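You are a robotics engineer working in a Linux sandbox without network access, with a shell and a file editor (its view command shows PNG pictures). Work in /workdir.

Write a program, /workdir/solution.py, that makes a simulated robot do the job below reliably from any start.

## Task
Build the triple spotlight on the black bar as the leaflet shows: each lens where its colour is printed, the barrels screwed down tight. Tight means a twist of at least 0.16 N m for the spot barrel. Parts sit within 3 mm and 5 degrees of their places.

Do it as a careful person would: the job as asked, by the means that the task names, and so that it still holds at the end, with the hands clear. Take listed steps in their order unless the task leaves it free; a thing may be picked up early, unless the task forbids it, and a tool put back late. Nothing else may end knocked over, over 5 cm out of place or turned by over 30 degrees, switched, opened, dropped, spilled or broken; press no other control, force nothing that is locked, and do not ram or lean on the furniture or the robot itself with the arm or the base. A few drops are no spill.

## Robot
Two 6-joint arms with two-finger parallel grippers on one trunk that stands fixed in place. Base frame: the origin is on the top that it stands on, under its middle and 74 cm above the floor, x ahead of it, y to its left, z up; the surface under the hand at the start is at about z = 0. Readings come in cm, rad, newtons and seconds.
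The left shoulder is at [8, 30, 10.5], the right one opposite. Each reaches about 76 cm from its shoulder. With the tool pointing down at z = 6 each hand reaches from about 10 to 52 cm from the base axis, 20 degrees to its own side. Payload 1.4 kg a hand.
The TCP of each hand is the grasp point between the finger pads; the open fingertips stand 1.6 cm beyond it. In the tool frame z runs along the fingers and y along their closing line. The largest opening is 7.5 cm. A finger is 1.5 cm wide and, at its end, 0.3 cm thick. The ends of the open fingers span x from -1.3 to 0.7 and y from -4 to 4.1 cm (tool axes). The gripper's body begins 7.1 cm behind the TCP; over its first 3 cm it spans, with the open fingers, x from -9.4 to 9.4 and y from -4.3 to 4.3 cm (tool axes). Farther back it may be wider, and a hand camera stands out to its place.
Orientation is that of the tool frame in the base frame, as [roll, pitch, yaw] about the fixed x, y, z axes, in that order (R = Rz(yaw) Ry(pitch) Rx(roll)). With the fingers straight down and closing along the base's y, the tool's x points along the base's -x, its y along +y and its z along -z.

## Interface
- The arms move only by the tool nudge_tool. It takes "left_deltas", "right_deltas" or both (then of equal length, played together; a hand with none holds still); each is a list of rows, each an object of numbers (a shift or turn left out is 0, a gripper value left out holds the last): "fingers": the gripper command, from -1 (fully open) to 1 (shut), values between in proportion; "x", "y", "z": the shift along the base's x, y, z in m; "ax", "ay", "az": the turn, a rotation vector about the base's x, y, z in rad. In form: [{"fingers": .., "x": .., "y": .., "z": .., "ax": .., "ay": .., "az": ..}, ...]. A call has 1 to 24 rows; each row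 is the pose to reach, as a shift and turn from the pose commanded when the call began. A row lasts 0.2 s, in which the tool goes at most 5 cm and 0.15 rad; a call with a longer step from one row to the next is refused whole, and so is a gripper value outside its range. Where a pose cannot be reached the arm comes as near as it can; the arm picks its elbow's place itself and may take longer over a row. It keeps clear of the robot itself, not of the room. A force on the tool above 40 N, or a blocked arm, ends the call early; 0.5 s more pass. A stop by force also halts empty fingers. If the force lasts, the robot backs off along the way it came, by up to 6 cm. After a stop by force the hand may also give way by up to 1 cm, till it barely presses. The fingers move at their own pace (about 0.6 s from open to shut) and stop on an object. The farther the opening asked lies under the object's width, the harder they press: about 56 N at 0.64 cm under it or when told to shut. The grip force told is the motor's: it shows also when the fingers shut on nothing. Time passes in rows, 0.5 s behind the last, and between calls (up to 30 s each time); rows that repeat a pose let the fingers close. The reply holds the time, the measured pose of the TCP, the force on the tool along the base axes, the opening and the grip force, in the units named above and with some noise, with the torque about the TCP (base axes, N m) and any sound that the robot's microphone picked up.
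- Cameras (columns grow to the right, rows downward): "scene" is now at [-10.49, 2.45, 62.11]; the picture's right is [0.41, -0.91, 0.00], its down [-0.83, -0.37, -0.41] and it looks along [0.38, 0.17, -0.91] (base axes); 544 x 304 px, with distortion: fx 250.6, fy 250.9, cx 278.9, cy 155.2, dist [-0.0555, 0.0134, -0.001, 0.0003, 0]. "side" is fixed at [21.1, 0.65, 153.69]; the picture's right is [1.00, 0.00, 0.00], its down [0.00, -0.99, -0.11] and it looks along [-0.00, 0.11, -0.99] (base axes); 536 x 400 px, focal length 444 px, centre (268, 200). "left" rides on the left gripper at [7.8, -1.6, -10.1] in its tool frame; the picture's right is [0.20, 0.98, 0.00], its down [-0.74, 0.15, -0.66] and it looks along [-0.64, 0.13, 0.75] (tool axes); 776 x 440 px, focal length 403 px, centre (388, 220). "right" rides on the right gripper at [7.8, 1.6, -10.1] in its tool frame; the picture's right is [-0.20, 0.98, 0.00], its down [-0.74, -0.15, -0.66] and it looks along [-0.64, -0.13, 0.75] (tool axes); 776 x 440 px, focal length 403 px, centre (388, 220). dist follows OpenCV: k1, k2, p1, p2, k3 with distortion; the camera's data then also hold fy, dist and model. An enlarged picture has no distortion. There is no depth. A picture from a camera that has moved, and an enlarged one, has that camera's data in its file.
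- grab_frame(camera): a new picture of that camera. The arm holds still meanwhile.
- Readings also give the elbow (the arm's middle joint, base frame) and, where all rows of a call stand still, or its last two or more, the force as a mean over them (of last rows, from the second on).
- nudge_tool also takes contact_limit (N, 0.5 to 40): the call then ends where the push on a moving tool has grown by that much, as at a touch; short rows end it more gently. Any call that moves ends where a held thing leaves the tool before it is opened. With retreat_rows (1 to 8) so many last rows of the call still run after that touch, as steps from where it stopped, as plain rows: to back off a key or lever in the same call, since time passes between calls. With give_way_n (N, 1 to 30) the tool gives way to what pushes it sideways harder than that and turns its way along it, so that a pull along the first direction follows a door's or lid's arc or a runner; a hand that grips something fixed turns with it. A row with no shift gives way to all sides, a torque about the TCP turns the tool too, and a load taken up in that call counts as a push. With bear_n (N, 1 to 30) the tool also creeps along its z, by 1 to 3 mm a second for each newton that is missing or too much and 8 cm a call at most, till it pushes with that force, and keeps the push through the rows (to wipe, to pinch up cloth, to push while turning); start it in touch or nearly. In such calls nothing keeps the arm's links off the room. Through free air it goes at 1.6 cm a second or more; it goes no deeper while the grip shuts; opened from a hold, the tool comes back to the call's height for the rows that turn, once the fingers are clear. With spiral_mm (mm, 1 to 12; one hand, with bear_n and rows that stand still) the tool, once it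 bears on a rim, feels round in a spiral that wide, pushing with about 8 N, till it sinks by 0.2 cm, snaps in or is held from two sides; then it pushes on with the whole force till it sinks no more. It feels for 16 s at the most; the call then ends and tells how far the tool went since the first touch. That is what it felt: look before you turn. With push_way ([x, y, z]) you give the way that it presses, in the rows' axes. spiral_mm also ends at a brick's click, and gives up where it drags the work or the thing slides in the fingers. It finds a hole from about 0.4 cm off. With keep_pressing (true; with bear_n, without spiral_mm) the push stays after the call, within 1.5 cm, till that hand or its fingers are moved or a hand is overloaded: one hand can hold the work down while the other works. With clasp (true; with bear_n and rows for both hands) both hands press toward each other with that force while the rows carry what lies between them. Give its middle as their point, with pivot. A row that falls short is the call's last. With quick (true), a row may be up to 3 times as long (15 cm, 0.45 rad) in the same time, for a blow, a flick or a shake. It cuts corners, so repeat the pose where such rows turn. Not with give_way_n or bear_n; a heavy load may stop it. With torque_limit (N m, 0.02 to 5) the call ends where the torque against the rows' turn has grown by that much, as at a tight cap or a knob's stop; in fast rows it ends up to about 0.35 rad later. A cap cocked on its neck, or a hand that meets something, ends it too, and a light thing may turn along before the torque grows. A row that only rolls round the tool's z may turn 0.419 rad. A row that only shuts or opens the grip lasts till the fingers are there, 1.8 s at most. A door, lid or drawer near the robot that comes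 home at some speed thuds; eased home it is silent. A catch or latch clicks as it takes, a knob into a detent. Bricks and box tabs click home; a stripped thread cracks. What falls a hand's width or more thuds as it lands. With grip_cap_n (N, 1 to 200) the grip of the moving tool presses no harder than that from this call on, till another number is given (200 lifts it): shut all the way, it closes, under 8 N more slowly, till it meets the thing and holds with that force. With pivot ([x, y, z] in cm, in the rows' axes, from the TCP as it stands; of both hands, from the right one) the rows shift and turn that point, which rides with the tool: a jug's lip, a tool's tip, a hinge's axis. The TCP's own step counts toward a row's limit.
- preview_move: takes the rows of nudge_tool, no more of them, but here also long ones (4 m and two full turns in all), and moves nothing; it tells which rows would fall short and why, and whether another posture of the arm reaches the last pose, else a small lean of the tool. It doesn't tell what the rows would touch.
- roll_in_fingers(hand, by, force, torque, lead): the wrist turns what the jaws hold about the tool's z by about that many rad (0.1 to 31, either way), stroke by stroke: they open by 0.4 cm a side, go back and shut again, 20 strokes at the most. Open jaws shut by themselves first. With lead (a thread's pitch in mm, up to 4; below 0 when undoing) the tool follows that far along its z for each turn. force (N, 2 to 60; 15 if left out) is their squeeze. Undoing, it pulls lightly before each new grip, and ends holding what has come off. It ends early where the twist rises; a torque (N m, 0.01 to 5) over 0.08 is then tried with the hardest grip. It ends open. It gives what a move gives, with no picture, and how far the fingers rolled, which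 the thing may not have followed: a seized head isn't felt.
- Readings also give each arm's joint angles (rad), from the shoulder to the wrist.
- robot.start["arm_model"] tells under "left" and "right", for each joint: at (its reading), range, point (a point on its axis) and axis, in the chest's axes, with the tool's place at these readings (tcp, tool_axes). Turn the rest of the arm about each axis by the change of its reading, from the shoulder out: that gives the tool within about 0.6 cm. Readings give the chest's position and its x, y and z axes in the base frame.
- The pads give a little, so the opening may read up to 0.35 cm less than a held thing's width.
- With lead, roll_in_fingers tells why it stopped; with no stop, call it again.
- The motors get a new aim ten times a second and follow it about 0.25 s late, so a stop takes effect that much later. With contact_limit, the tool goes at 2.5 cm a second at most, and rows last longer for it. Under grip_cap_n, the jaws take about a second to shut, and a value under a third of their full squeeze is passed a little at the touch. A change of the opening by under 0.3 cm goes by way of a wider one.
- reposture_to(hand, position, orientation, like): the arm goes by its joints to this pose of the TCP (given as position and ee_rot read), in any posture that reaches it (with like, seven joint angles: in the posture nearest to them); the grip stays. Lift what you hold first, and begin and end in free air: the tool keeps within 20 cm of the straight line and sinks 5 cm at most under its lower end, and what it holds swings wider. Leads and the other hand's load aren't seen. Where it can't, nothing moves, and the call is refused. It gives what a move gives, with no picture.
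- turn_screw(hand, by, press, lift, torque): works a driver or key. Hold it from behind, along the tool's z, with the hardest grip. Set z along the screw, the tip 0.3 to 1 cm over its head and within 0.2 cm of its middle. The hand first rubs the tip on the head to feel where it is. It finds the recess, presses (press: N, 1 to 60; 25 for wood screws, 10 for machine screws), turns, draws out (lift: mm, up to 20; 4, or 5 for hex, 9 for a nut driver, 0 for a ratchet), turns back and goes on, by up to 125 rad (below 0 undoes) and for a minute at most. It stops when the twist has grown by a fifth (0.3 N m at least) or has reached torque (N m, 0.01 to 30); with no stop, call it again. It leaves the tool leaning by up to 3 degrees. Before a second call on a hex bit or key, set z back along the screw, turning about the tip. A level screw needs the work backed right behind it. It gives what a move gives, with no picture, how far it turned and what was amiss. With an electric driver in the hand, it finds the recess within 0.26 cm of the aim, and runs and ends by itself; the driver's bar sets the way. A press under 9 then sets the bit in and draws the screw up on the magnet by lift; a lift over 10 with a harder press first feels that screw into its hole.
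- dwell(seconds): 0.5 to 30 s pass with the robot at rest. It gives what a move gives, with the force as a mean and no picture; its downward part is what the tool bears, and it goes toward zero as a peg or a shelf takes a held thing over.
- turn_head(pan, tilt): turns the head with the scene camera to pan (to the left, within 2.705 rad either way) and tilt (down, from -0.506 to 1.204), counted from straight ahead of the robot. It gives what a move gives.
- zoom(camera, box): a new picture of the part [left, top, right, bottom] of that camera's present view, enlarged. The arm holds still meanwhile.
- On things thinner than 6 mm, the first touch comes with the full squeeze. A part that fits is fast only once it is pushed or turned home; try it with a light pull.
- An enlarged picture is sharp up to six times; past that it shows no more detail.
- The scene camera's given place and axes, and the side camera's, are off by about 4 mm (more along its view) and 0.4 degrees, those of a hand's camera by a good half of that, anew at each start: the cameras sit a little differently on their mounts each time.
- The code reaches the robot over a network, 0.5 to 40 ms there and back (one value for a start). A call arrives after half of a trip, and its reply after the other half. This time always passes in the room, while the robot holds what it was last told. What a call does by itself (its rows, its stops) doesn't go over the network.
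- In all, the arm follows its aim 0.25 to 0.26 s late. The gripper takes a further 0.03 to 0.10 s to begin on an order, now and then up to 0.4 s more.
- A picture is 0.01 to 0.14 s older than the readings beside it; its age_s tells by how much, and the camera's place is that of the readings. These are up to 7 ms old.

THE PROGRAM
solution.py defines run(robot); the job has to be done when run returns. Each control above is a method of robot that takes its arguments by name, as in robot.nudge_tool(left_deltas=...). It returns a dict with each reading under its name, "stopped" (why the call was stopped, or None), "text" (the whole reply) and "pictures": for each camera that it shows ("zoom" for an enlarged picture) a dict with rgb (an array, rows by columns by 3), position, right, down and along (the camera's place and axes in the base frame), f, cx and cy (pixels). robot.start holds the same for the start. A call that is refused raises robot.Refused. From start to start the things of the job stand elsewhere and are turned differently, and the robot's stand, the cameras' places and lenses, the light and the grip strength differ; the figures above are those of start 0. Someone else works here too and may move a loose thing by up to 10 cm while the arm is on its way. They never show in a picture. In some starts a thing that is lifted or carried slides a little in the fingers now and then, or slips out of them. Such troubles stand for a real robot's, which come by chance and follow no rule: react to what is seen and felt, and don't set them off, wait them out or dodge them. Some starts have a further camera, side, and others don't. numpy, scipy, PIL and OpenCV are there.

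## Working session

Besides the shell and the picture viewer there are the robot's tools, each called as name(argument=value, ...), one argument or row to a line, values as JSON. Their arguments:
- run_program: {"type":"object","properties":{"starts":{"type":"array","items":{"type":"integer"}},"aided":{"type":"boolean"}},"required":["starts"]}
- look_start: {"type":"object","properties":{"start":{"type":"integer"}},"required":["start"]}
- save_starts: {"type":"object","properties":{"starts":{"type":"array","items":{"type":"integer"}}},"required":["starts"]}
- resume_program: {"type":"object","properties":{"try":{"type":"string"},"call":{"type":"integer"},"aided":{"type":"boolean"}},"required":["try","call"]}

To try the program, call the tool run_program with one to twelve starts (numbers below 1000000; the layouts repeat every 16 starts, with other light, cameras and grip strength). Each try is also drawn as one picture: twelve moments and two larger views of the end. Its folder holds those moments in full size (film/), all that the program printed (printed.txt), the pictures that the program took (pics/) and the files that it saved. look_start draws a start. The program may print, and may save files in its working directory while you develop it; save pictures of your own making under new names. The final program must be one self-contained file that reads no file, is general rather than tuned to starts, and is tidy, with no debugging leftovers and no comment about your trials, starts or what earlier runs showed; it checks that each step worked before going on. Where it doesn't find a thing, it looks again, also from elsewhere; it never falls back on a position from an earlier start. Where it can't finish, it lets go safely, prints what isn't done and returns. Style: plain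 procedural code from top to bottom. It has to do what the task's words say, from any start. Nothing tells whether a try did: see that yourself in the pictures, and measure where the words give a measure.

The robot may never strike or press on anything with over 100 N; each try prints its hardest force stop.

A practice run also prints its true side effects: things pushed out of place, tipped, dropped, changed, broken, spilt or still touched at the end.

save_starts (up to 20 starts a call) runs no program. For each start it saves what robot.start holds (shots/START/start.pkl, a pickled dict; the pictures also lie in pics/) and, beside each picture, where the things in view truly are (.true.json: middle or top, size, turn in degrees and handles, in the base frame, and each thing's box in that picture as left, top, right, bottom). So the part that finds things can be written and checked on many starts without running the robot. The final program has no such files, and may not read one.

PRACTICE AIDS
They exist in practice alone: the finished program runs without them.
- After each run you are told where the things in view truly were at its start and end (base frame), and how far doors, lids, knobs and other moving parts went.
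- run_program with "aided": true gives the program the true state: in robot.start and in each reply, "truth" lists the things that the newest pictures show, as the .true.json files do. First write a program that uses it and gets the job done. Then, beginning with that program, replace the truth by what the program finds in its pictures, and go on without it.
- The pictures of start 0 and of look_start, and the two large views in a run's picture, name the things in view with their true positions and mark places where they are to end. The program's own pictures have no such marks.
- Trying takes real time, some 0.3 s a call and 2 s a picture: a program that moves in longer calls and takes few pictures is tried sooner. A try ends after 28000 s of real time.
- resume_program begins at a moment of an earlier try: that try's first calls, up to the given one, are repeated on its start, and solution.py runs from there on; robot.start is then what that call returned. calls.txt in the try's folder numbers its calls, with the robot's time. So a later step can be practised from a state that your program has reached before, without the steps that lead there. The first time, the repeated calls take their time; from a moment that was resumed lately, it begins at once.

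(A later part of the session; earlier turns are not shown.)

run_program(
  starts=[340,341,342,343,344,345,346,347,348,349,350,351],
)

```text
start 340: the program ran to its end; ended at 1670 s after 773 calls; force stops 0; side effects: none; picture: runs/040_start340/film.png
truly, at the start (base frame, cm): ceiling bar middle [33.8, -17.4, 1.7], turned -93.0 degrees; heat sink middle [43.1, 11.0, 1.8], turned 95.0 degrees; led module middle [22.8, -2.5, 0.6], turned 17.0 degrees; reflector cup middle [20.1, -13.8, 1.2], turned -3.0 degrees; amber lens middle [34.7, -45.6, 0.6], turned -158.0 degrees; heat sink middle [49.8, 16.7, 1.8], turned -77.0 degrees; led module middle [5.4, 15.0, 0.6], turned 12.0 degrees; reflector cup middle [33.6, 22.3, 1.2], turned -114.0 degrees; white lens middle [52.2, -46.3, 0.6], turned 67.0 degrees; heat sink middle [35.8, 13.4, 1.8], turned 14.0 degrees; led module middle [41.1, 2.7, 0.6], turned -54.0 degrees; reflector cup middle [14.3, 13.7, 1.2], turned -157.0 degrees; blue lens middle [12.5, -16.5, 0.6], turned 86.0 degrees; spot barrel middle [45.7, -13.5, 3.5], turned 94.0 degrees; spot barrel middle [29.9, -58.6, 3.5], turned -1.0 degrees; spot barrel middle [44.5, -33.5, 3.5], turned -17.0 degrees
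truly, at the end (base frame, cm): ceiling bar middle [33.7, -17.4, 1.7], turned -93.0 degrees; heat sink middle [33.1, -27.3, 4.2], turned -93.0 degrees; led module middle [33.0, -27.3, 5.8], turned -93.0 degrees; reflector cup middle [33.0, -27.3, 7.1], turned -49.0 degrees; amber lens middle [34.4, -7.3, 8.4], turned 22.0 degrees; heat sink middle [34.4, -7.4, 4.2], turned -93.0 degrees; led module middle [34.3, -7.3, 5.8], turned -93.0 degrees; reflector cup middle [34.3, -7.3, 7.1], turned 95.0 degrees; white lens middle [33.5, -17.4, 8.4], turned 105.0 degrees; heat sink middle [33.7, -17.4, 4.2], turned -93.0 degrees; led module middle [33.6, -17.4, 5.8], turned -93.0 degrees; reflector cup middle [33.6, -17.4, 7.1], turned -158.0 degrees; blue lens middle [33.0, -27.3, 8.4], turned 3.0 degrees; spot barrel middle [33.7, -17.4, 5.9], turned 94.0 degrees; spot barrel middle [33.2, -27.3, 5.9], turned 44.0 degrees; spot barrel middle [34.3, -7.4, 5.9], turned -106.0 degrees
The spotlight is built and its barrels are tight.

start 341: the program ran to its end; ended at 1649 s after 792 calls; force stops 0; side effects: none; picture: runs/040_start341/film.png
truly, at the start (base frame, cm): ceiling bar middle [31.0, -16.5, 1.7], turned -91.0 degrees; heat sink middle [41.6, -11.3, 1.8], turned -74.0 degrees; led module middle [45.4, -3.0, 0.6], turned -77.0 degrees; reflector cup middle [34.2, 11.7, 1.2], turned 152.0 degrees; amber lens middle [42.4, -28.2, 0.6], turned -45.0 degrees; heat sink middle [39.9, 23.4, 1.8], turned 8.0 degrees; led module middle [22.2, 4.1, 0.6], turned 103.0 degrees; reflector cup middle [13.1, -8.3, 1.2], turned 93.0 degrees; white lens middle [37.0, -39.2, 0.6], turned 144.0 degrees; heat sink middle [50.9, 16.4, 1.8], turned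 -23.0 degrees; led module middle [29.5, 3.0, 0.6], turned 11.0 degrees; reflector cup middle [30.4, 25.1, 1.2], turned -30.0 degrees; blue lens middle [24.3, -65.9, 0.6], turned -162.0 degrees; spot barrel middle [46.5, -43.1, 3.5], turned -155.0 degrees; spot barrel middle [35.7, -59.4, 3.5], turned 96.0 degrees; spot barrel middle [21.0, -40.3, 3.5], turned -104.0 degrees
truly, at the end (base frame, cm): ceiling bar middle [30.9, -16.6, 1.7], turned -91.0 degrees; heat sink middle [30.9, -16.6, 4.2], turned -92.0 degrees; led module middle [30.7, -26.6, 5.8], turned 88.0 degrees; reflector cup middle [30.6, -26.6, 7.1], turned 108.0 degrees; amber lens middle [31.1, -6.6, 8.4], turned 52.0 degrees; heat sink middle [30.7, -26.5, 4.2], turned -91.0 degrees; led module middle [30.9, -16.5, 5.8], turned 89.0 degrees; reflector cup middle [30.9, -16.5, 7.1], turned 33.0 degrees; white lens middle [30.8, -16.5, 8.4], turned 145.0 degrees; heat sink middle [31.2, -6.6, 4.2], turned -91.0 degrees; led module middle [31.2, -6.6, 5.8], turned -92.0 degrees; reflector cup middle [31.1, -6.6, 7.1], turned 169.0 degrees; blue lens middle [30.6, -26.6, 8.4], turned -169.0 degrees; spot barrel middle [30.9, -16.6, 5.9], turned -132.0 degrees; spot barrel middle [30.6, -26.6, 5.9], turned 142.0 degrees; spot barrel middle [31.2, -6.6, 5.9], turned 98.0 degrees
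Looking again, as a led was lost from sight.
The spotlight is built and its barrels are tight.

start 342: the program ran to its end; ended at 1602 s after 775 calls; force stops 0; side effects: none; picture: runs/040_start342/film.png
truly, at the start (base frame, cm): ceiling bar middle [31.5, -6.5, 1.7], turned -90.0 degrees; heat sink middle [47.9, 29.6, 1.8], turned -146.0 degrees; led module middle [19.2, -13.1, 0.6], turned 128.0 degrees; amber lens middle [16.9, -22.1, 0.6], turned 2.0 degrees; heat sink middle [19.6, -3.9, 1.8], turned 161.0 degrees; led module middle [42.4, 1.0, 0.6], turned 0.0 degrees; reflector cup middle [27.8, 17.8, 1.2], turned -165.0 degrees; white lens middle [39.5, -40.6, 0.6], turned -40.0 degrees; heat sink middle [28.1, 25.4, 1.8], turned 160.0 degrees; led module middle [14.3, 15.2, 0.6], turned 17.0 degrees; reflector cup middle [16.6, 27.6, 1.2], turned -133.0 degrees; blue lens middle [30.1, -40.1, 0.6], turned -145.0 degrees; spot barrel middle [41.7, -9.9, 3.5], turned -107.0 degrees; spot barrel middle [32.3, -30.0, 3.5], turned -27.0 degrees; spot barrel middle [40.7, -27.4, 3.5], turned 1.0 degrees; supply carton middle [64.5, 39.5, 4.5], turned -93.0 degrees
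truly, at the end (base frame, cm): ceiling bar middle [31.5, -6.5, 1.7], turned -90.0 degrees; heat sink middle [31.5, -6.6, 4.2], turned 90.0 degrees; led module middle [31.4, -16.6, 5.8], turned 90.0 degrees; amber lens middle [31.5, 3.3, 8.4], turned -170.0 degrees; heat sink middle [31.5, -16.6, 4.2], turned 90.0 degrees; led module middle [31.4, -6.7, 5.8], turned 90.0 degrees; reflector cup middle [31.3, -6.7, 7.1], turned 53.0 degrees; white lens middle [31.2, -6.7, 8.4], turned 134.0 degrees; heat sink middle [31.5, 3.4, 4.2], turned 90.0 degrees; led module middle [31.5, 3.4, 5.8], turned 90.0 degrees; reflector cup middle [31.4, -16.5, 7.1], turned -175.0 degrees; blue lens middle [31.3, -16.5, 8.4], turned -121.0 degrees; spot barrel middle [31.5, 3.5, 5.9], turned -62.0 degrees; spot barrel middle [31.5, -16.5, 5.9], turned -20.0 degrees; spot barrel middle [31.5, -6.5, 5.9], turned -117.0 degrees; strip pack middle [21.5, 68.5, 0.8], turned 3.0 degrees
The spotlight is built and its barrels are tight.

start 343: the program ran to its end; ended at 1789 s after 865 calls; force stops 0; side effects: none; picture: runs/040_start343/film.png
truly, at the start (base frame, cm): ceiling bar middle [36.9, -1.4, 1.7], turned -105.0 degrees; heat sink middle [21.6, 52.1, 1.8], turned -162.0 degrees; led module middle [19.0, 17.1, 0.6], turned 42.0 degrees; reflector cup middle [41.9, 27.8, 1.2], turned 135.0 degrees; amber lens middle [20.1, -22.9, 0.6], turned 85.0 degrees; heat sink middle [21.6, 42.9, 1.8], turned -163.0 degrees; led module middle [40.5, 50.6, 0.6], turned 140.0 degrees; reflector cup middle [37.8, 41.6, 1.2], turned -93.0 degrees; white lens middle [36.7, -39.1, 0.6], turned 98.0 degrees; heat sink middle [26.6, 34.1, 1.8], turned 137.0 degrees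; led module middle [46.6, 38.9, 0.6], turned -139.0 degrees; reflector cup middle [23.7, 24.2, 1.2], turned 1.0 degrees; blue lens middle [46.8, -32.1, 0.6], turned 79.0 degrees; spot barrel middle [21.5, 6.5, 3.5], turned -12.0 degrees; spot barrel middle [33.2, -30.1, 3.5], turned -131.0 degrees; spot barrel middle [21.8, -44.4, 3.5], turned 0.0 degrees
truly, at the end (base frame, cm): ceiling bar middle [36.8, -1.3, 1.7], turned -105.0 degrees; heat sink middle [36.8, -1.3, 4.2], turned 75.0 degrees; reflector cup middle [36.7, -1.2, 7.1], turned -15.0 degrees; amber lens middle [39.2, 8.4, 8.4], turned 10.0 degrees; heat sink middle [34.3, -11.0, 4.2], turned -105.0 degrees; led module middle [36.8, -1.2, 5.8], turned 75.0 degrees; reflector cup middle [39.3, 8.5, 7.1], turned 112.0 degrees; white lens middle [36.6, -1.2, 8.4], turned 127.0 degrees; heat sink middle [39.4, 8.4, 4.2], turned 75.0 degrees; led module middle [39.4, 8.4, 5.8], turned -104.0 degrees; reflector cup middle [34.2, -10.8, 7.1], turned 70.0 degrees; blue lens middle [34.1, -10.8, 8.4], turned 102.0 degrees; spot barrel middle [39.4, 8.4, 5.9], turned 25.0 degrees; spot barrel middle [34.2, -11.0, 5.9], turned -130.0 degrees; spot barrel middle [36.8, -1.3, 5.9], turned 134.0 degrees; strip pack middle [21.5, 78.5, 0.8], turned 3.0 degrees
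Looking again, as the left hand is held up short of its place.
The spotlight is built and its barrels are tight.

start 344: the program ran to its end; ended at 2034 s after 938 calls; force stops 0; side effects: none; picture: runs/040_start344/film.png
truly, at the start (base frame, cm): ceiling bar middle [31.6, -12.9, 1.7], turned 96.0 degrees; heat sink middle [20.4, 19.7, 1.8], turned 165.0 degrees; led module middle [46.5, -0.4, 0.6], turned 159.0 degrees; reflector cup middle [23.6, 32.6, 1.2], turned -100.0 degrees; amber lens middle [33.6, -35.1, 0.6], turned 118.0 degrees; heat sink middle [30.0, 24.6, 1.8], turned 111.0 degrees; led module middle [47.7, 40.8, 0.6], turned 96.0 degrees; reflector cup middle [16.0, 2.1, 1.2], turned 137.0 degrees; white lens middle [29.3, -48.1, 0.6], turned 26.0 degrees; heat sink middle [38.3, 26.5, 1.8], turned -77.0 degrees; led module middle [45.1, 20.9, 0.6], turned -89.0 degrees; reflector cup middle [30.5, 14.5, 1.2], turned -79.0 degrees; blue lens middle [16.4, -17.0, 0.6], turned 33.0 degrees; spot barrel middle [43.1, -29.0, 3.5], turned -170.0 degrees; spot barrel middle [44.8, -19.1, 3.5], turned 109.0 degrees; spot barrel middle [55.1, -38.7, 3.5], turned -53.0 degrees
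truly, at the end (base frame, cm): ceiling bar middle [31.6, -13.0, 1.7], turned 96.0 degrees; heat sink middle [32.7, -22.9, 4.2], turned 96.0 degrees; led module middle [31.5, -12.9, 5.8], turned -84.0 degrees; reflector cup middle [30.4, -3.0, 7.1], turned 31.0 degrees; amber lens middle [32.6, -22.9, 8.4], turned 164.0 degrees; heat sink middle [31.6, -12.9, 4.2], turned -84.0 degrees; led module middle [32.6, -22.9, 5.8], turned -84.0 degrees; reflector cup middle [31.5, -12.9, 7.1], turned 88.0 degrees; white lens middle [31.5, -12.9, 8.4], turned 78.0 degrees; heat sink middle [30.5, -3.0, 4.2], turned 96.0 degrees; led module middle [30.5, -2.9, 5.8], turned 97.0 degrees; reflector cup middle [32.6, -22.9, 7.1], turned -84.0 degrees; blue lens middle [30.4, -3.0, 8.4], turned 146.0 degrees; spot barrel middle [31.6, -13.0, 5.9], turned -162.0 degrees; spot barrel middle [32.7, -22.9, 5.9], turned 111.0 degrees; spot barrel middle [30.5, -3.0, 5.9], turned -38.0 degrees
Looking again, as a sink slipped out of the left hand.
Looking again, as a cup is no longer where it was.
Looking again, as no lens is to be seen.
The spotlight is built and its barrels are tight.

start 345: the program ran to its end; ended at 1799 s after 898 calls; force stops 0; side effects: none; picture: runs/040_start345/film.png
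truly, at the start (base frame, cm): ceiling bar middle [33.2, 6.1, 1.7], turned 90.0 degrees; heat sink middle [13.3, 10.8, 1.8], turned -142.0 degrees; led module middle [42.4, 35.0, 0.6], turned -67.0 degrees; reflector cup middle [19.3, 19.5, 1.2], turned 18.0 degrees; amber lens middle [43.7, -11.9, 0.6], turned -137.0 degrees; heat sink middle [19.4, 52.1, 1.8], turned 160.0 degrees; led module middle [34.3, 46.4, 0.6], turned 169.0 degrees; reflector cup middle [19.3, 33.3, 1.2], turned -142.0 degrees; white lens middle [39.3, -46.7, 0.6], turned -99.0 degrees; heat sink middle [22.4, 7.5, 1.8], turned 4.0 degrees; reflector cup middle [63.0, 32.1, 1.2], turned 144.0 degrees; blue lens middle [20.9, -16.8, 0.6], turned 111.0 degrees; spot barrel middle [10.6, -4.4, 3.5], turned 28.0 degrees; spot barrel middle [44.6, -36.3, 3.5], turned -141.0 degrees; spot barrel middle [20.6, -41.0, 3.5], turned -60.0 degrees; supply carton middle [64.5, -42.5, 3.5], turned -83.0 degrees
truly, at the end (base frame, cm): ceiling bar middle [33.2, 6.1, 1.7], turned 90.0 degrees; heat sink middle [33.2, 16.0, 4.2], turned -90.0 degrees; led module middle [33.2, 16.1, 5.8], turned -90.0 degrees; reflector cup middle [33.2, 16.1, 7.1], turned 99.0 degrees; amber lens middle [33.1, -3.8, 8.4], turned -130.0 degrees; heat sink middle [33.2, -3.9, 4.2], turned 90.0 degrees; led module middle [33.2, 6.1, 5.8], turned -90.0 degrees; reflector cup middle [33.1, -3.8, 7.1], turned -7.0 degrees; white lens middle [33.1, 6.1, 8.4], turned -20.0 degrees; heat sink middle [33.1, 6.1, 4.2], turned -90.0 degrees; reflector cup middle [33.1, 6.1, 7.1], turned 30.0 degrees; blue lens middle [33.3, 16.1, 8.4], turned -78.0 degrees; spot barrel middle [33.1, 16.1, 5.9], turned 101.0 degrees; spot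 barrel middle [33.2, -3.9, 5.9], turned -101.0 degrees; spot barrel middle [33.2, 6.1, 5.9], turned -86.0 degrees; strip pack middle [21.5, 78.5, 0.8], turned 3.0 degrees
Looking again, as a sink was lost from sight.
Looking again, as a sink is no longer where it was.
Looking again, as the left hand is held up short of its place.
The spotlight is built and its barrels are tight.

start 346: the program ran to its end; ended at 1742 s after 812 calls; force stops 0; side effects: none; picture: runs/040_start346/film.png
truly, at the start (base frame, cm): ceiling bar middle [31.8, -4.7, 1.7], turned -92.0 degrees; heat sink middle [44.5, 38.1, 1.8], turned 170.0 degrees; led module middle [19.1, -5.1, 0.6], turned -11.0 degrees; reflector cup middle [37.1, 17.7, 1.2], turned -121.0 degrees; amber lens middle [31.6, -60.3, 0.6], turned 20.0 degrees; heat sink middle [53.7, 14.2, 1.8], turned 73.0 degrees; led module middle [9.4, 16.5, 0.6], turned -68.0 degrees; reflector cup middle [45.0, -3.3, 1.2], turned -80.0 degrees; white lens middle [16.1, -16.3, 0.6], turned 14.0 degrees; heat sink middle [50.6, 30.8, 1.8], turned -46.0 degrees; led module middle [12.2, 39.2, 0.6], turned 126.0 degrees; reflector cup middle [21.8, 27.8, 1.2], turned -132.0 degrees; blue lens middle [33.7, -38.2, 0.6], turned -63.0 degrees; spot barrel middle [43.8, -28.0, 3.5], turned -62.0 degrees; spot barrel middle [40.8, -58.4, 3.5], turned 1.0 degrees; spot barrel middle [42.3, -18.6, 3.5], turned -152.0 degrees
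truly, at the end (base frame, cm): ceiling bar middle [31.8, -4.7, 1.7], turned -92.0 degrees; heat sink middle [31.7, -4.7, 4.2], turned -92.0 degrees; led module middle [31.2, -14.8, 5.8], turned -92.0 degrees; reflector cup middle [32.0, 5.4, 7.1], turned -105.0 degrees; amber lens middle [32.0, 5.4, 8.4], turned -90.0 degrees; heat sink middle [31.3, -14.8, 4.2], turned 88.0 degrees; led module middle [32.1, 5.3, 5.8], turned 87.0 degrees; reflector cup middle [31.2, -14.8, 7.1], turned -155.0 degrees; white lens middle [31.7, -4.7, 8.4], turned 65.0 degrees; heat sink middle [32.1, 5.3, 4.2], turned 88.0 degrees; led module middle [31.8, -4.8, 5.8], turned 88.0 degrees; reflector cup middle [31.7, -4.7, 7.1], turned 70.0 degrees; blue lens middle [31.1, -14.8, 8.4], turned -41.0 degrees; spot barrel middle [31.3, -14.7, 5.9], turned -77.0 degrees; spot barrel middle [32.2, 5.2, 5.9], turned 93.0 degrees; spot barrel middle [31.8, -4.7, 5.9], turned -130.0 degrees
The spotlight is built and its barrels are tight.

start 347: the program ran to its end; ended at 1784 s after 854 calls; force stops 0; side effects: none; picture: runs/040_start347/film.png
truly, at the start (base frame, cm): ceiling bar middle [22.4, -11.0, 1.7], turned -83.0 degrees; heat sink middle [35.5, -0.7, 1.8], turned 163.0 degrees; led module middle [11.0, 12.1, 0.6], turned 126.0 degrees; reflector cup middle [10.3, 4.2, 1.2], turned 125.0 degrees; amber lens middle [0.9, -19.5, 0.6], turned 1.0 degrees; heat sink middle [-4.1, 22.2, 1.8], turned -32.0 degrees; reflector cup middle [31.5, 11.9, 1.2], turned -84.0 degrees; white lens middle [25.5, -52.9, 0.6], turned 24.0 degrees; heat sink middle [26.9, 34.4, 1.8], turned -130.0 degrees; led module middle [28.5, 24.2, 0.6], turned 96.0 degrees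; reflector cup middle [22.7, 17.2, 1.2], turned 36.0 degrees; blue lens middle [36.3, -15.7, 0.6], turned 91.0 degrees; spot barrel middle [35.1, -28.3, 3.5], turned 31.0 degrees; spot barrel middle [41.6, -48.4, 3.5], turned 31.0 degrees; spot barrel middle [8.7, -44.8, 3.5], turned -135.0 degrees; supply carton middle [54.5, 39.5, 4.5], turned -93.0 degrees
truly, at the end (base frame, cm): ceiling bar middle [22.5, -11.4, 1.7], turned -83.0 degrees; heat sink middle [22.4, -11.3, 4.2], turned 97.0 degrees; led module middle [23.6, -21.2, 5.8], turned -83.0 degrees; reflector cup middle [23.6, -21.1, 7.1], turned 72.0 degrees; amber lens middle [21.3, -1.6, 8.4], turned 147.0 degrees; heat sink middle [23.6, -21.2, 4.2], turned -83.0 degrees; reflector cup middle [21.3, -1.5, 7.1], turned 10.0 degrees; white lens middle [22.3, -11.2, 8.4], turned 84.0 degrees; heat sink middle [21.2, -1.4, 4.2], turned -83.0 degrees; led module middle [21.2, -1.5, 5.8], turned 97.0 degrees; reflector cup middle [22.4, -11.2, 7.1], turned 118.0 degrees; blue lens middle [23.6, -21.1, 8.4], turned -164.0 degrees; spot barrel middle [21.3, -1.4, 5.9], turned 53.0 degrees; spot barrel middle [22.5, -11.4, 5.9], turned 97.0 degrees; spot barrel middle [23.6, -21.3, 5.9], turned -8.0 degrees; supply carton middle [54.5, -52.5, 3.5], turned -83.0 degrees
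Looking again, as the right hand is held up short of its place.
The spotlight is built and its barrels are tight.

start 348: the program ran to its end; ended at 1566 s after 756 calls; force stops 0; side effects: none; picture: runs/040_start348/film.png
truly, at the start (base frame, cm): ceiling bar middle [30.2, 3.6, 1.7], turned -83.0 degrees; heat sink middle [40.5, 43.6, 1.8], turned -80.0 degrees; led module middle [9.2, 15.4, 0.6], turned -141.0 degrees; reflector cup middle [37.9, 32.5, 1.2], turned 90.0 degrees; amber lens middle [37.0, -31.2, 0.6], turned -106.0 degrees; heat sink middle [55.7, 38.7, 1.8], turned -114.0 degrees; led module middle [15.2, 55.6, 0.6], turned 97.0 degrees; reflector cup middle [41.6, 10.5, 1.2], turned 171.0 degrees; white lens middle [44.4, -15.2, 0.6], turned 159.0 degrees; heat sink middle [30.5, 26.8, 1.8], turned -53.0 degrees; led module middle [26.4, 40.4, 0.6], turned -100.0 degrees; reflector cup middle [40.7, 23.9, 1.2], turned -164.0 degrees; blue lens middle [41.6, -5.2, 0.6], turned -25.0 degrees; spot barrel middle [52.9, -26.4, 3.5], turned -3.0 degrees; spot barrel middle [27.2, -21.7, 3.5], turned -154.0 degrees; spot barrel middle [12.8, -4.0, 3.5], turned 9.0 degrees
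truly, at the end (base frame, cm): ceiling bar middle [30.2, 3.7, 1.7], turned -83.0 degrees; heat sink middle [29.1, 13.6, 4.2], turned -83.0 degrees; led module middle [31.3, -6.2, 5.8], turned 97.0 degrees; reflector cup middle [29.2, 13.6, 7.1], turned 37.0 degrees; amber lens middle [29.3, 13.7, 8.4], turned 30.0 degrees; heat sink middle [31.3, -6.2, 4.2], turned -83.0 degrees; led module middle [30.3, 3.7, 5.8], turned -83.0 degrees; reflector cup middle [31.4, -6.2, 7.1], turned -144.0 degrees; white lens middle [30.3, 3.6, 8.4], turned 159.0 degrees; heat sink middle [30.2, 3.6, 4.2], turned -83.0 degrees; led module middle [29.1, 13.7, 5.8], turned -83.0 degrees; reflector cup middle [30.2, 3.7, 7.1], turned 158.0 degrees; blue lens middle [31.4, -6.2, 8.4], turned 20.0 degrees; spot barrel middle [30.2, 3.7, 5.9], turned 27.0 degrees; spot barrel middle [31.3, -6.3, 5.9], turned 94.0 degrees; spot barrel middle [29.0, 13.6, 5.9], turned 76.0 degrees
The spotlight is built and its barrels are tight.

start 349: the program ran to its end; ended at 1709 s after 802 calls; force stops 0; side effects: none; picture: runs/040_start349/film.png
truly, at the start (base frame, cm): ceiling bar middle [33.6, -18.8, 1.7], turned -90.0 degrees; heat sink middle [32.4, 15.2, 1.8], turned 96.0 degrees; led module middle [43.1, -7.5, 0.6], turned -139.0 degrees; reflector cup middle [17.6, 23.8, 1.2], turned 13.0 degrees; amber lens middle [14.7, -34.3, 0.6], turned -80.0 degrees; heat sink middle [38.9, 5.3, 1.8], turned 22.0 degrees; led module middle [22.1, -12.4, 0.6], turned -109.0 degrees; reflector cup middle [23.1, -3.5, 1.2], turned -87.0 degrees; white lens middle [24.2, -55.3, 0.6], turned -115.0 degrees; heat sink middle [12.5, 8.7, 1.8], turned 82.0 degrees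; led module middle [51.7, 13.3, 0.6], turned -2.0 degrees; reflector cup middle [32.8, 23.3, 1.2], turned 28.0 degrees; blue lens middle [37.7, -56.9, 0.6], turned -100.0 degrees; spot barrel middle [35.4, -42.6, 3.5], turned 51.0 degrees; spot barrel middle [15.2, -49.5, 3.5], turned -87.0 degrees; spot barrel middle [43.6, -25.6, 3.5], turned -91.0 degrees
truly, at the end (base frame, cm): ceiling bar middle [33.6, -18.8, 1.7], turned -90.0 degrees; heat sink middle [33.6, -8.8, 4.2], turned -90.0 degrees; led module middle [33.5, -28.8, 5.8], turned 90.0 degrees; reflector cup middle [33.7, -8.8, 7.1], turned 147.0 degrees; amber lens middle [33.7, -8.8, 8.4], turned -35.0 degrees; heat sink middle [33.6, -28.8, 4.2], turned 90.0 degrees; led module middle [33.6, -18.9, 5.8], turned -90.0 degrees; reflector cup middle [33.4, -28.8, 7.1], turned -149.0 degrees; white lens middle [33.4, -18.8, 8.4], turned -55.0 degrees; heat sink middle [33.6, -18.8, 4.2], turned 90.0 degrees; led module middle [33.6, -8.7, 5.8], turned -92.0 degrees; reflector cup middle [33.5, -18.9, 7.1], turned -70.0 degrees; blue lens middle [33.4, -28.7, 8.4], turned -56.0 degrees; spot barrel middle [33.6, -8.8, 5.9], turned 80.0 degrees; spot barrel middle [33.6, -18.8, 5.9], turned -13.0 degrees; spot barrel middle [33.6, -28.8, 5.9], turned 157.0 degrees
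The spotlight is built and its barrels are tight.

start 350: the program ran to its end; ended at 1790 s after 824 calls; force stops 0; side effects: none; picture: runs/040_start350/film.png
truly, at the start (base frame, cm): ceiling bar middle [29.6, -17.1, 1.7], turned 91.0 degrees; heat sink middle [43.8, -1.7, 1.8], turned -177.0 degrees; led module middle [10.5, 3.7, 0.6], turned 29.0 degrees; reflector cup middle [32.0, 14.1, 1.2], turned -135.0 degrees; amber lens middle [26.9, -41.4, 0.6], turned 139.0 degrees; heat sink middle [44.4, 37.8, 1.8], turned -109.0 degrees; led module middle [24.7, 9.0, 0.6], turned -97.0 degrees; reflector cup middle [46.3, 26.9, 1.2], turned 150.0 degrees; white lens middle [48.0, -44.7, 0.6], turned 157.0 degrees; heat sink middle [36.6, 28.6, 1.8], turned -134.0 degrees; led module middle [16.9, 16.6, 0.6], turned 58.0 degrees; reflector cup middle [21.2, 30.4, 1.2], turned -21.0 degrees; blue lens middle [21.6, -54.1, 0.6], turned -10.0 degrees; spot barrel middle [44.7, -54.4, 3.5], turned -21.0 degrees; spot barrel middle [53.7, -34.9, 3.5], turned 1.0 degrees; spot barrel middle [6.9, -14.2, 3.5], turned -48.0 degrees
truly, at the end (base frame, cm): ceiling bar middle [29.5, -17.1, 1.7], turned 90.0 degrees; heat sink middle [29.5, -17.1, 4.2], turned 89.0 degrees; led module middle [29.5, -17.1, 5.8], turned 89.0 degrees; reflector cup middle [29.5, -17.1, 7.1], turned -98.0 degrees; amber lens middle [29.5, -27.0, 8.4], turned 168.0 degrees; heat sink middle [29.6, -27.1, 4.2], turned 90.0 degrees; led module middle [29.6, -27.1, 5.8], turned -90.0 degrees; reflector cup middle [29.6, -27.1, 7.1], turned 22.0 degrees; white lens middle [29.4, -17.1, 8.4], turned 105.0 degrees; heat sink middle [29.5, -7.1, 4.2], turned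 91.0 degrees; led module middle [29.6, -7.1, 5.8], turned 91.0 degrees; reflector cup middle [29.5, -7.1, 7.1], turned -147.0 degrees; blue lens middle [29.5, -7.2, 8.4], turned -18.0 degrees; spot barrel middle [29.5, -17.1, 5.9], turned 15.0 degrees; spot barrel middle [29.5, -7.1, 5.9], turned 15.0 degrees; spot barrel middle [29.6, -27.1, 5.9], turned -94.0 degrees
The spotlight is built and its barrels are tight.

start 351: the program ran to its end; ended at 2033 s after 1000 calls; force stops 0; side effects: none; picture: runs/040_start351/film.png
truly, at the start (base frame, cm): ceiling bar middle [32.0, -8.4, 1.7], turned -89.0 degrees; heat sink middle [29.4, 27.4, 1.8], turned -66.0 degrees; led module middle [38.6, 20.4, 0.6], turned 11.0 degrees; reflector cup middle [38.0, 32.7, 1.2], turned -120.0 degrees; amber lens middle [15.8, -47.6, 0.6], turned 144.0 degrees; heat sink middle [12.9, -0.5, 1.8], turned -128.0 degrees; led module middle [47.0, -4.7, 0.6], turned -74.0 degrees; reflector cup middle [28.8, 41.7, 1.2], turned -16.0 degrees; white lens middle [19.5, -24.2, 0.6], turned -80.0 degrees; heat sink middle [47.3, 29.8, 1.8], turned -165.0 degrees; led module middle [27.9, 13.4, 0.6], turned 141.0 degrees; reflector cup middle [47.2, 41.2, 1.2], turned 157.0 degrees; blue lens middle [43.7, -22.9, 0.6], turned 123.0 degrees; spot barrel middle [32.3, -30.7, 3.5], turned 54.0 degrees; spot barrel middle [12.4, -15.3, 3.5], turned 1.0 degrees; spot barrel middle [42.2, -13.2, 3.5], turned 85.0 degrees
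truly, at the end (base frame, cm): ceiling bar middle [32.0, -8.4, 1.7], turned -89.0 degrees; heat sink middle [32.0, -8.4, 4.2], turned 91.0 degrees; led module middle [31.8, 1.6, 5.8], turned 91.0 degrees; reflector cup middle [31.8, 1.5, 7.1], turned -135.0 degrees; amber lens middle [31.8, 1.4, 8.4], turned -172.0 degrees; heat sink middle [32.2, -18.4, 4.2], turned 91.0 degrees; led module middle [32.2, -18.4, 5.8], turned 91.0 degrees; white lens middle [31.8, -8.5, 8.4], turned -136.0 degrees; heat sink middle [31.8, 1.6, 4.2], turned 91.0 degrees; led module middle [31.9, -8.4, 5.8], turned -89.0 degrees; reflector cup middle [32.1, -18.4, 7.1], turned -64.0 degrees; blue lens middle [32.1, -18.4, 8.4], turned -170.0 degrees; spot barrel middle [32.0, -8.4, 5.9], turned 84.0 degrees; spot barrel middle [31.9, 1.6, 5.9], turned 151.0 degrees; spot barrel middle [32.2, -18.4, 5.9], turned 40.0 degrees
Looking again, as a sink is no longer where it was.
Looking again, as a cup was lost from sight.
Looking again, as a lens would not go into its seat.
Looking again, as the fingers do not get to a barrel.
The spotlight is built and its barrels are tight.
```

```bash
cd /workdir; ls runs/040_start342 runs/040_start342/film; ls runs/040_start342/pics | tail -5; tail -5 runs/040_start342/calls.txt | cut -c1-300; cat runs/040_start342/printed.txt; head -c 700 $(ls shots/*/pics/*scene.true.json | head -1); cat dev/truth.py | head -30
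```

```text
runs/040_start342:
calls.txt
film
film.png
pics
printed.txt
solution.py

runs/040_start342/film:
00_0s.png
01_32s.png
02_109s.png
03_162s.png
04_246s.png
05_389s.png
06_553s.png
07_859s.png
08_1008s.png
09_1182s.png
10_1457s.png
11_1602s.png
816_zoom.png
824_scene.json
824_scene.png
825_zoom.json
825_zoom.png
771 1597.1 s nudge_tool
772 1598.0 s nudge_tool
773 1599.4 s nudge_tool
774 1600.3 s nudge_tool
775 1601.6 s nudge_tool
The spotlight is built and its barrels are tight.
{"time_s": 0.0, "things": [{"name": "ceiling bar", "centre": [19.3, 4.7, 1.7], "size": [31.0, 8.5, 3.4], "yaw": -72.0, "tilt": 0, "foot_top_z": [0.0, 3.4], "box": [257, 131, 377, 173]}, {"name": "heat sink", "centre": [21.3, 26.6, 1.8], "size": [4.2, 4.2, 3.6], "yaw": 123.0, "tilt": 0, "foot_top_z": [0.0, 3.6], "box": [240, 109, 254, 125]}, {"name": "led module", "centre": [38.0, 10.1, 0.6], "size": [4.0, 4.0, 1.2], "yaw": 9.0, "tilt": 0, "foot_top_z": [0.0, 1.2], "box": [314, 89, 328, 101]}, {"name": "reflector cup", "centre": [16.0, 60.3, 1.2], "size": [4.4, 4.4, 2.3], "yaw": 44.0, "tilt": 0, "foot_top_z": [0.0, 2.3], "box": [133, 86, 150, 102]}, {"name": "amber lens", "centre": [33.3, 2.7import sys; sys.path.insert(0,'/workdir/dev')
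from vis import *
log=readlog('/workdir/runs/'+sys.argv[1]+'/log.pkl'); a,b=int(sys.argv[2]),int(sys.argv[3]); pat=sys.argv[4] if len(sys.argv)>4 else ''
last=None
for i,(n,k,r) in enumerate(log):
    if a<=i<=b and n!='note':
        t=sorted((x['name'][-6:],tuple(x.get('centre',x.get('top'))),x.get('yaw')) for x in r.get('truth',[]) if pat in x['name'])
        if t!=last and t: print(i,n,t); last=t
```

View /workdir/runs/040_start342/film.png

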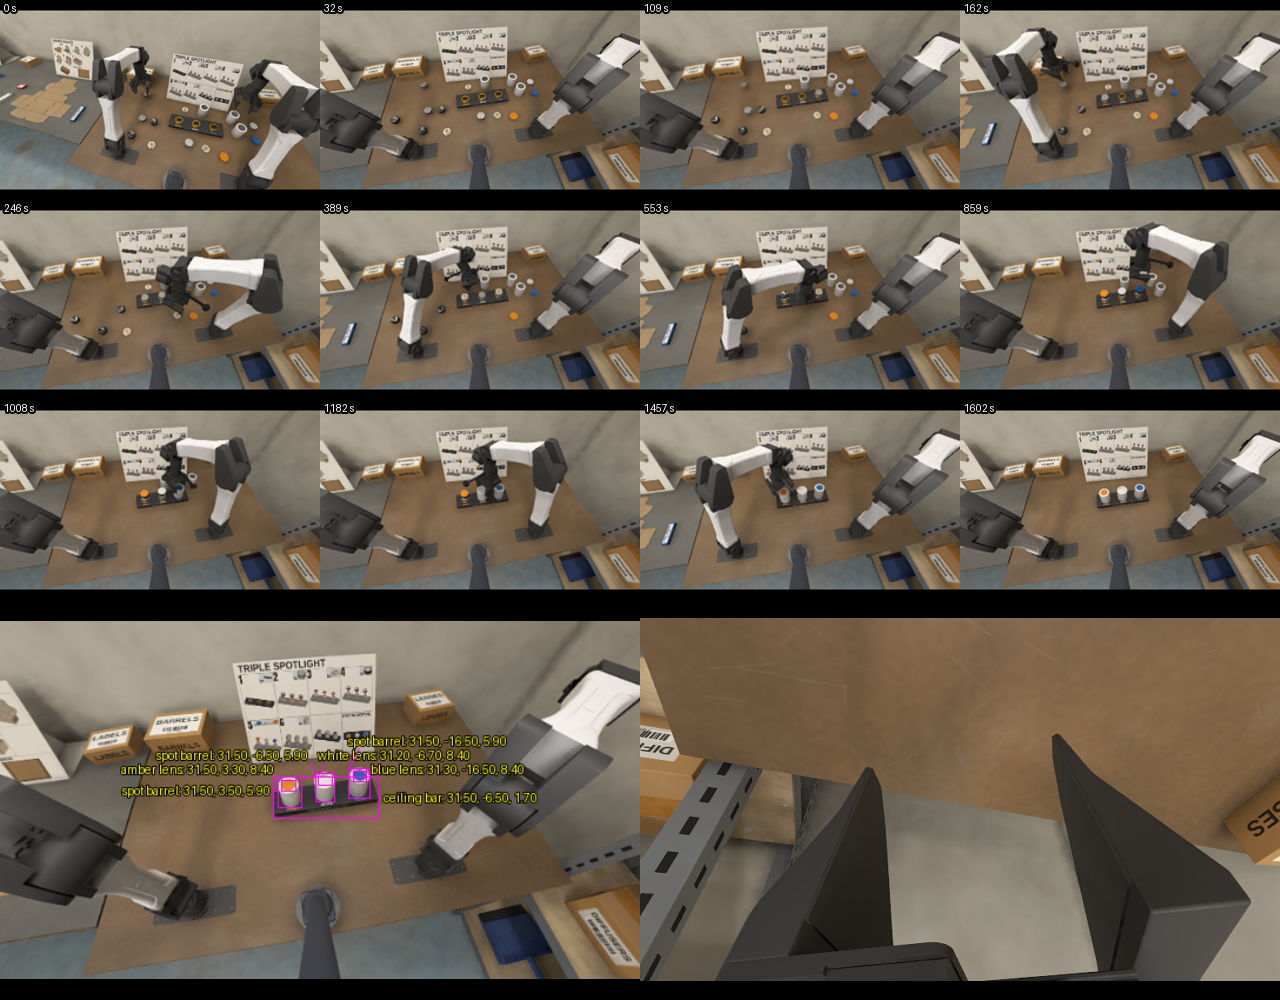

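```bash
cd /workdir; ls runs | sed 's/_start.*//' | uniq -c | tr '\n' ' '; ls runs/*/trace.txt | tail -50 | tr '\n' ' '; cat dev/trace.py | cut -c1-200 | head -90
```

```text
      1 002       1 003       1 004       1 005       2 006       1 007       3 008       2 009       1 010       1 011       1 012       1 013       1 014       1 015       1 016       4 017      12 018       4 019       1 020       6 021      12 022       6 023      12 024      12 025      12 026       2 027       3 028       3 029       1 030       5 031       5 032      12 033      12 034       1 035       1 036      12 037      12 038       8 039      12 040 runs/032_start203/trace.txt runs/032_start219/trace.txt runs/032_start235/trace.txt runs/032_start251/trace.txt runs/033_start105/trace.txt runs/033_start108/trace.txt runs/033_start111/trace.txt runs/033_start112/trace.txt runs/033_start114/trace.txt runs/033_start118/trace.txt runs/033_start119/trace.txt runs/033_start122/trace.txt runs/033_start125/trace.txt runs/033_start141/trace.txt runs/033_start267/trace.txt runs/033_start283/trace.txt runs/035_start306/trace.txt runs/036_start300/trace.txt runs/037_start320/trace.txt runs/037_start321/trace.txt runs/037_start322/trace.txt runs/037_start323/trace.txt runs/037_start324/trace.txt runs/037_start325/trace.txt runs/037_start326/trace.txt runs/037_start327/trace.txt runs/037_start328/trace.txt runs/037_start329/trace.txt runs/037_start330/trace.txt runs/037_start332/trace.txt runs/038_start320/trace.txt runs/038_start321/trace.txt runs/038_start322/trace.txt runs/038_start323/trace.txt runs/038_start324/trace.txt runs/038_start325/trace.txt runs/038_start326/trace.txt runs/038_start327/trace.txt runs/038_start328/trace.txt runs/038_start329/trace.txt runs/038_start330/trace.txt runs/038_start332/trace.txt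 runs/039_start320/trace.txt runs/039_start321/trace.txt runs/039_start322/trace.txt runs/039_start323/trace.txt runs/039_start324/trace.txt runs/039_start326/trace.txt runs/039_start327/trace.txt runs/039_start328/trace.txt 

# ---- dev tracing
import time as _time, traceback as _tb
np.set_printoptions(precision=2, suppress=True, linewidth=200)
_T = dict(f=open('trace.txt', 'w'), robot=None, depth=0, n=0, view=None, items=[], tag='', t0=_time.time(), simt=0)
def _log(*a): print('%4d' % (_T['robot']._n if _T['robot'] else 0), ' ' * _T['depth'], *a, file=_T['f'], flush=True)
def _pv(T): return np.r_[T[:3, 3] * 10, np.degrees(turn_vector(T))].round(1)
def _bias(h): return np.r_[np.degrees(ARMS[h]['slant']), ARMS[h]['shift'] * 10].round(1)
def _flush():
    if _T['view'] is not None:
        im = _T['view']['rgb'][:, :, ::-1].copy()
        for key, (px, c) in _T['items'].items():
            col = (0, 255, 0) if key == 'bar' else (0, 0, 255)
            for q in px: cv2.circle(im, (int(q[0] * 16 - 8), int(q[1] * 16 - 8)), 18, col, -1, cv2.LINE_AA, 4)
        cv2.putText(im, ' '.join('%s %.2f' % (k, c) for k, (p, c) in _T['items'].items()), (3, 34), 0, .6, (0, 255, 255), 2)
        cv2.imwrite('o%04d.jpg' % _T['vn'], im, [cv2.IMWRITE_JPEG_QUALITY, 85])
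    _T['view'] = None
def _note(view, key, group, P, c, blockers):
    if _T['view'] is not view: _flush(); _T.update(view=view, items={}, vn=_T['robot']._n)
    if key not in _T['items'] or c > _T['items'][key][1]:
        _T['items'][key] = (project(view, visible_edges(view, group, P, blockers)[:, :3]), c)
    _T.setdefault('confs', []).append('%s %.2f' % (key, c))
_loc0 = locate
def locate(view, group, placed, centre, doubt, blockers=()):
    P, c = _loc0(view, group, placed, centre, doubt, blockers)
    if not _T.get('inpart'): _note(view, group[0][0], group, P, c, blockers)
    return P, c
_fp0 = fit_part
def fit_part(view, kind, *a, **k):
    _T['inpart'] = True; r = _fp0(view, kind, *a, **k); _T['inpart'] = False
    _note(view, kind, alone(kind), r[0], r[1], ()); return r
_fn0 = find_near
def find_near(view, *a):
    r = _fn0(view, *a); _T['part'] = (view, inverse(view['pose']) @ r[0]); return r
def _confs():
    s = ','.join(_T.get('confs', [])); _T['confs'] = []; return '[' + s + ']'
def _wrap(name, before=None, after=None):
    fn = globals()[name]
    def w(*a, **k):
        pre = before(*a, **k) if before else None
        if isinstance(pre, str): _log(name, pre)
        _T['depth'] += 1
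        try: r = fn(*a, **k)
        except Setback as e:
            _log('!!', name, e, _confs()); _flush(); raise
        finally: _T['depth'] -= 1
        if after: _log(name, *after(r, pre, *a, **k))
        return r
    globals()[name] = w
def _said(r): return [l for l in r['text'].split('\n') if l and not l.startswith(('left_', 'right_', 'left j', 'right j', 'chest', 'head', 'time', 'Picture', 'picture'))]
_send0 = send
def send(robot, hand, commands, **o):
    r = _send0(robot, hand, commands, **o); _T['simt'] = r['time']
    s = _said(r)
    if r['stopped'] or s or 'torque_limit' in o: _log('send', hand, o, 'F', r[hand + '_force'], 'M', r[hand + '_wrist_torque'], r['stopped'] or '', s or '')
    return r
_wrap('survey', lambda *a: '', lambda r, p, robot, w: (_confs(), w['colours'], _pv(w['bar']), [(t['kind'], *t['pose'][:2, 3].round().astype(int).tolist()) for t in w['loose']], dict(missing(w)), [len(
_wrap('calibrate_mount', None, lambda r, p, robot, h: (h, r, _confs()))
_wrap('approach', lambda robot, w, m: '%s %s at %s seat %d spot %s cost %.1f tilt %g head %.2f->%.2f  t=%.0f real=%.0f' % (m['hand'], label(m['thing']), m['thing']['pose'][:2, 3].round(1), m['seat'], 
_wrap('sight_part', lambda robot, h, t, *a: t['pose'].copy(), lambda r, p, robot, h, t, *a: (r, _confs(), 'change', _pv(inverse(p) @ t['pose']), 'bias', _bias(h)))
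_wrap('grip', None, lambda r, p, robot, h, *k: (r, ARMS[h]['width']))
_wrap('measure', lambda robot, w, h, *a: (w['bar'].copy(), ARMS[h]['held']['pose'].copy()), lambda r, p, robot, w, h, *a: (_confs(), 'rel', _pv(r), 'inhand', _pv(inverse(p[1]) @ ARMS[h]['held']['pose'
_wrap('inspect', None, lambda r, p, robot, w, h, seat, t: (_confs(), _pv(inverse(seat_pose(w, t['kind'], seat, t['end_yaw'])) @ _T['part'][0]['pose'] @ _T['part'][1]), 'bias', _bias(h)))
_wrap('sink_by', lambda robot, h, d, **k: tool_now(h)[2, 3], lambda r, p, robot, h, d, **k: ('%.2f went %.2f' % (d, p - tool_now(h)[2, 3]), 'F', r[h + '_force']))
for _n in ('draw_out', 'pick_up', 'mount', 'set_down', 'screw_down', 'withdraw'): _wrap(_n, lambda *a: '')
_wrap('way_out', None, lambda r, *a: (r,))
_wrap('vantage', None, lambda r, p, robot, w, h, t: (_pv(inverse(t) @ r)[:3],))
_wrap('plan_strokes', None, lambda r, *a: (r[0], r[1], len(r[2])))
_wrap('stroke', None, lambda r, p, robot, h, g, snug: (snug, r, [(t['yaw'], t['centre'][2]) for t in robot._last.get('truth', []) if t['name'] == 'spot barrel' and t['centre'][2] > 4]))
_run0 = run
def run(robot):
    robot = _Log(robot); _T['robot'] = robot
    try: _run0(robot)
    except Exception: _log(_tb.format_exc()); raise
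    finally: _flush(); _log('end t=%.0f real=%.0f' % (_T['simt'], _time.time() - _T['t0']))
_ff0 = find_tipped
def find_tipped(view, place):
    keep = _T.get('confs', []); P, c, G = _ff0(view, place); P is not None and _note(view, 'tipped', alone('sink') + alone('foot'), P, c, ()); _T['confs'] = keep[:0]
    _log('find_tipped', place.round(1), '%.2f' % c, *(() if P is None else (carry(P, (0, 0, 1.8)), 'lean %.2f' % lean_of(P), 'toward %.2f' % np.arctan2(P[1, 2], P[0, 2]), 'yaw %.2f' % yaw_of(P))))
    return P, c, G
_wrap('odd_places', None, lambda r, *a: (np.round(r, 1).tolist(),))
```

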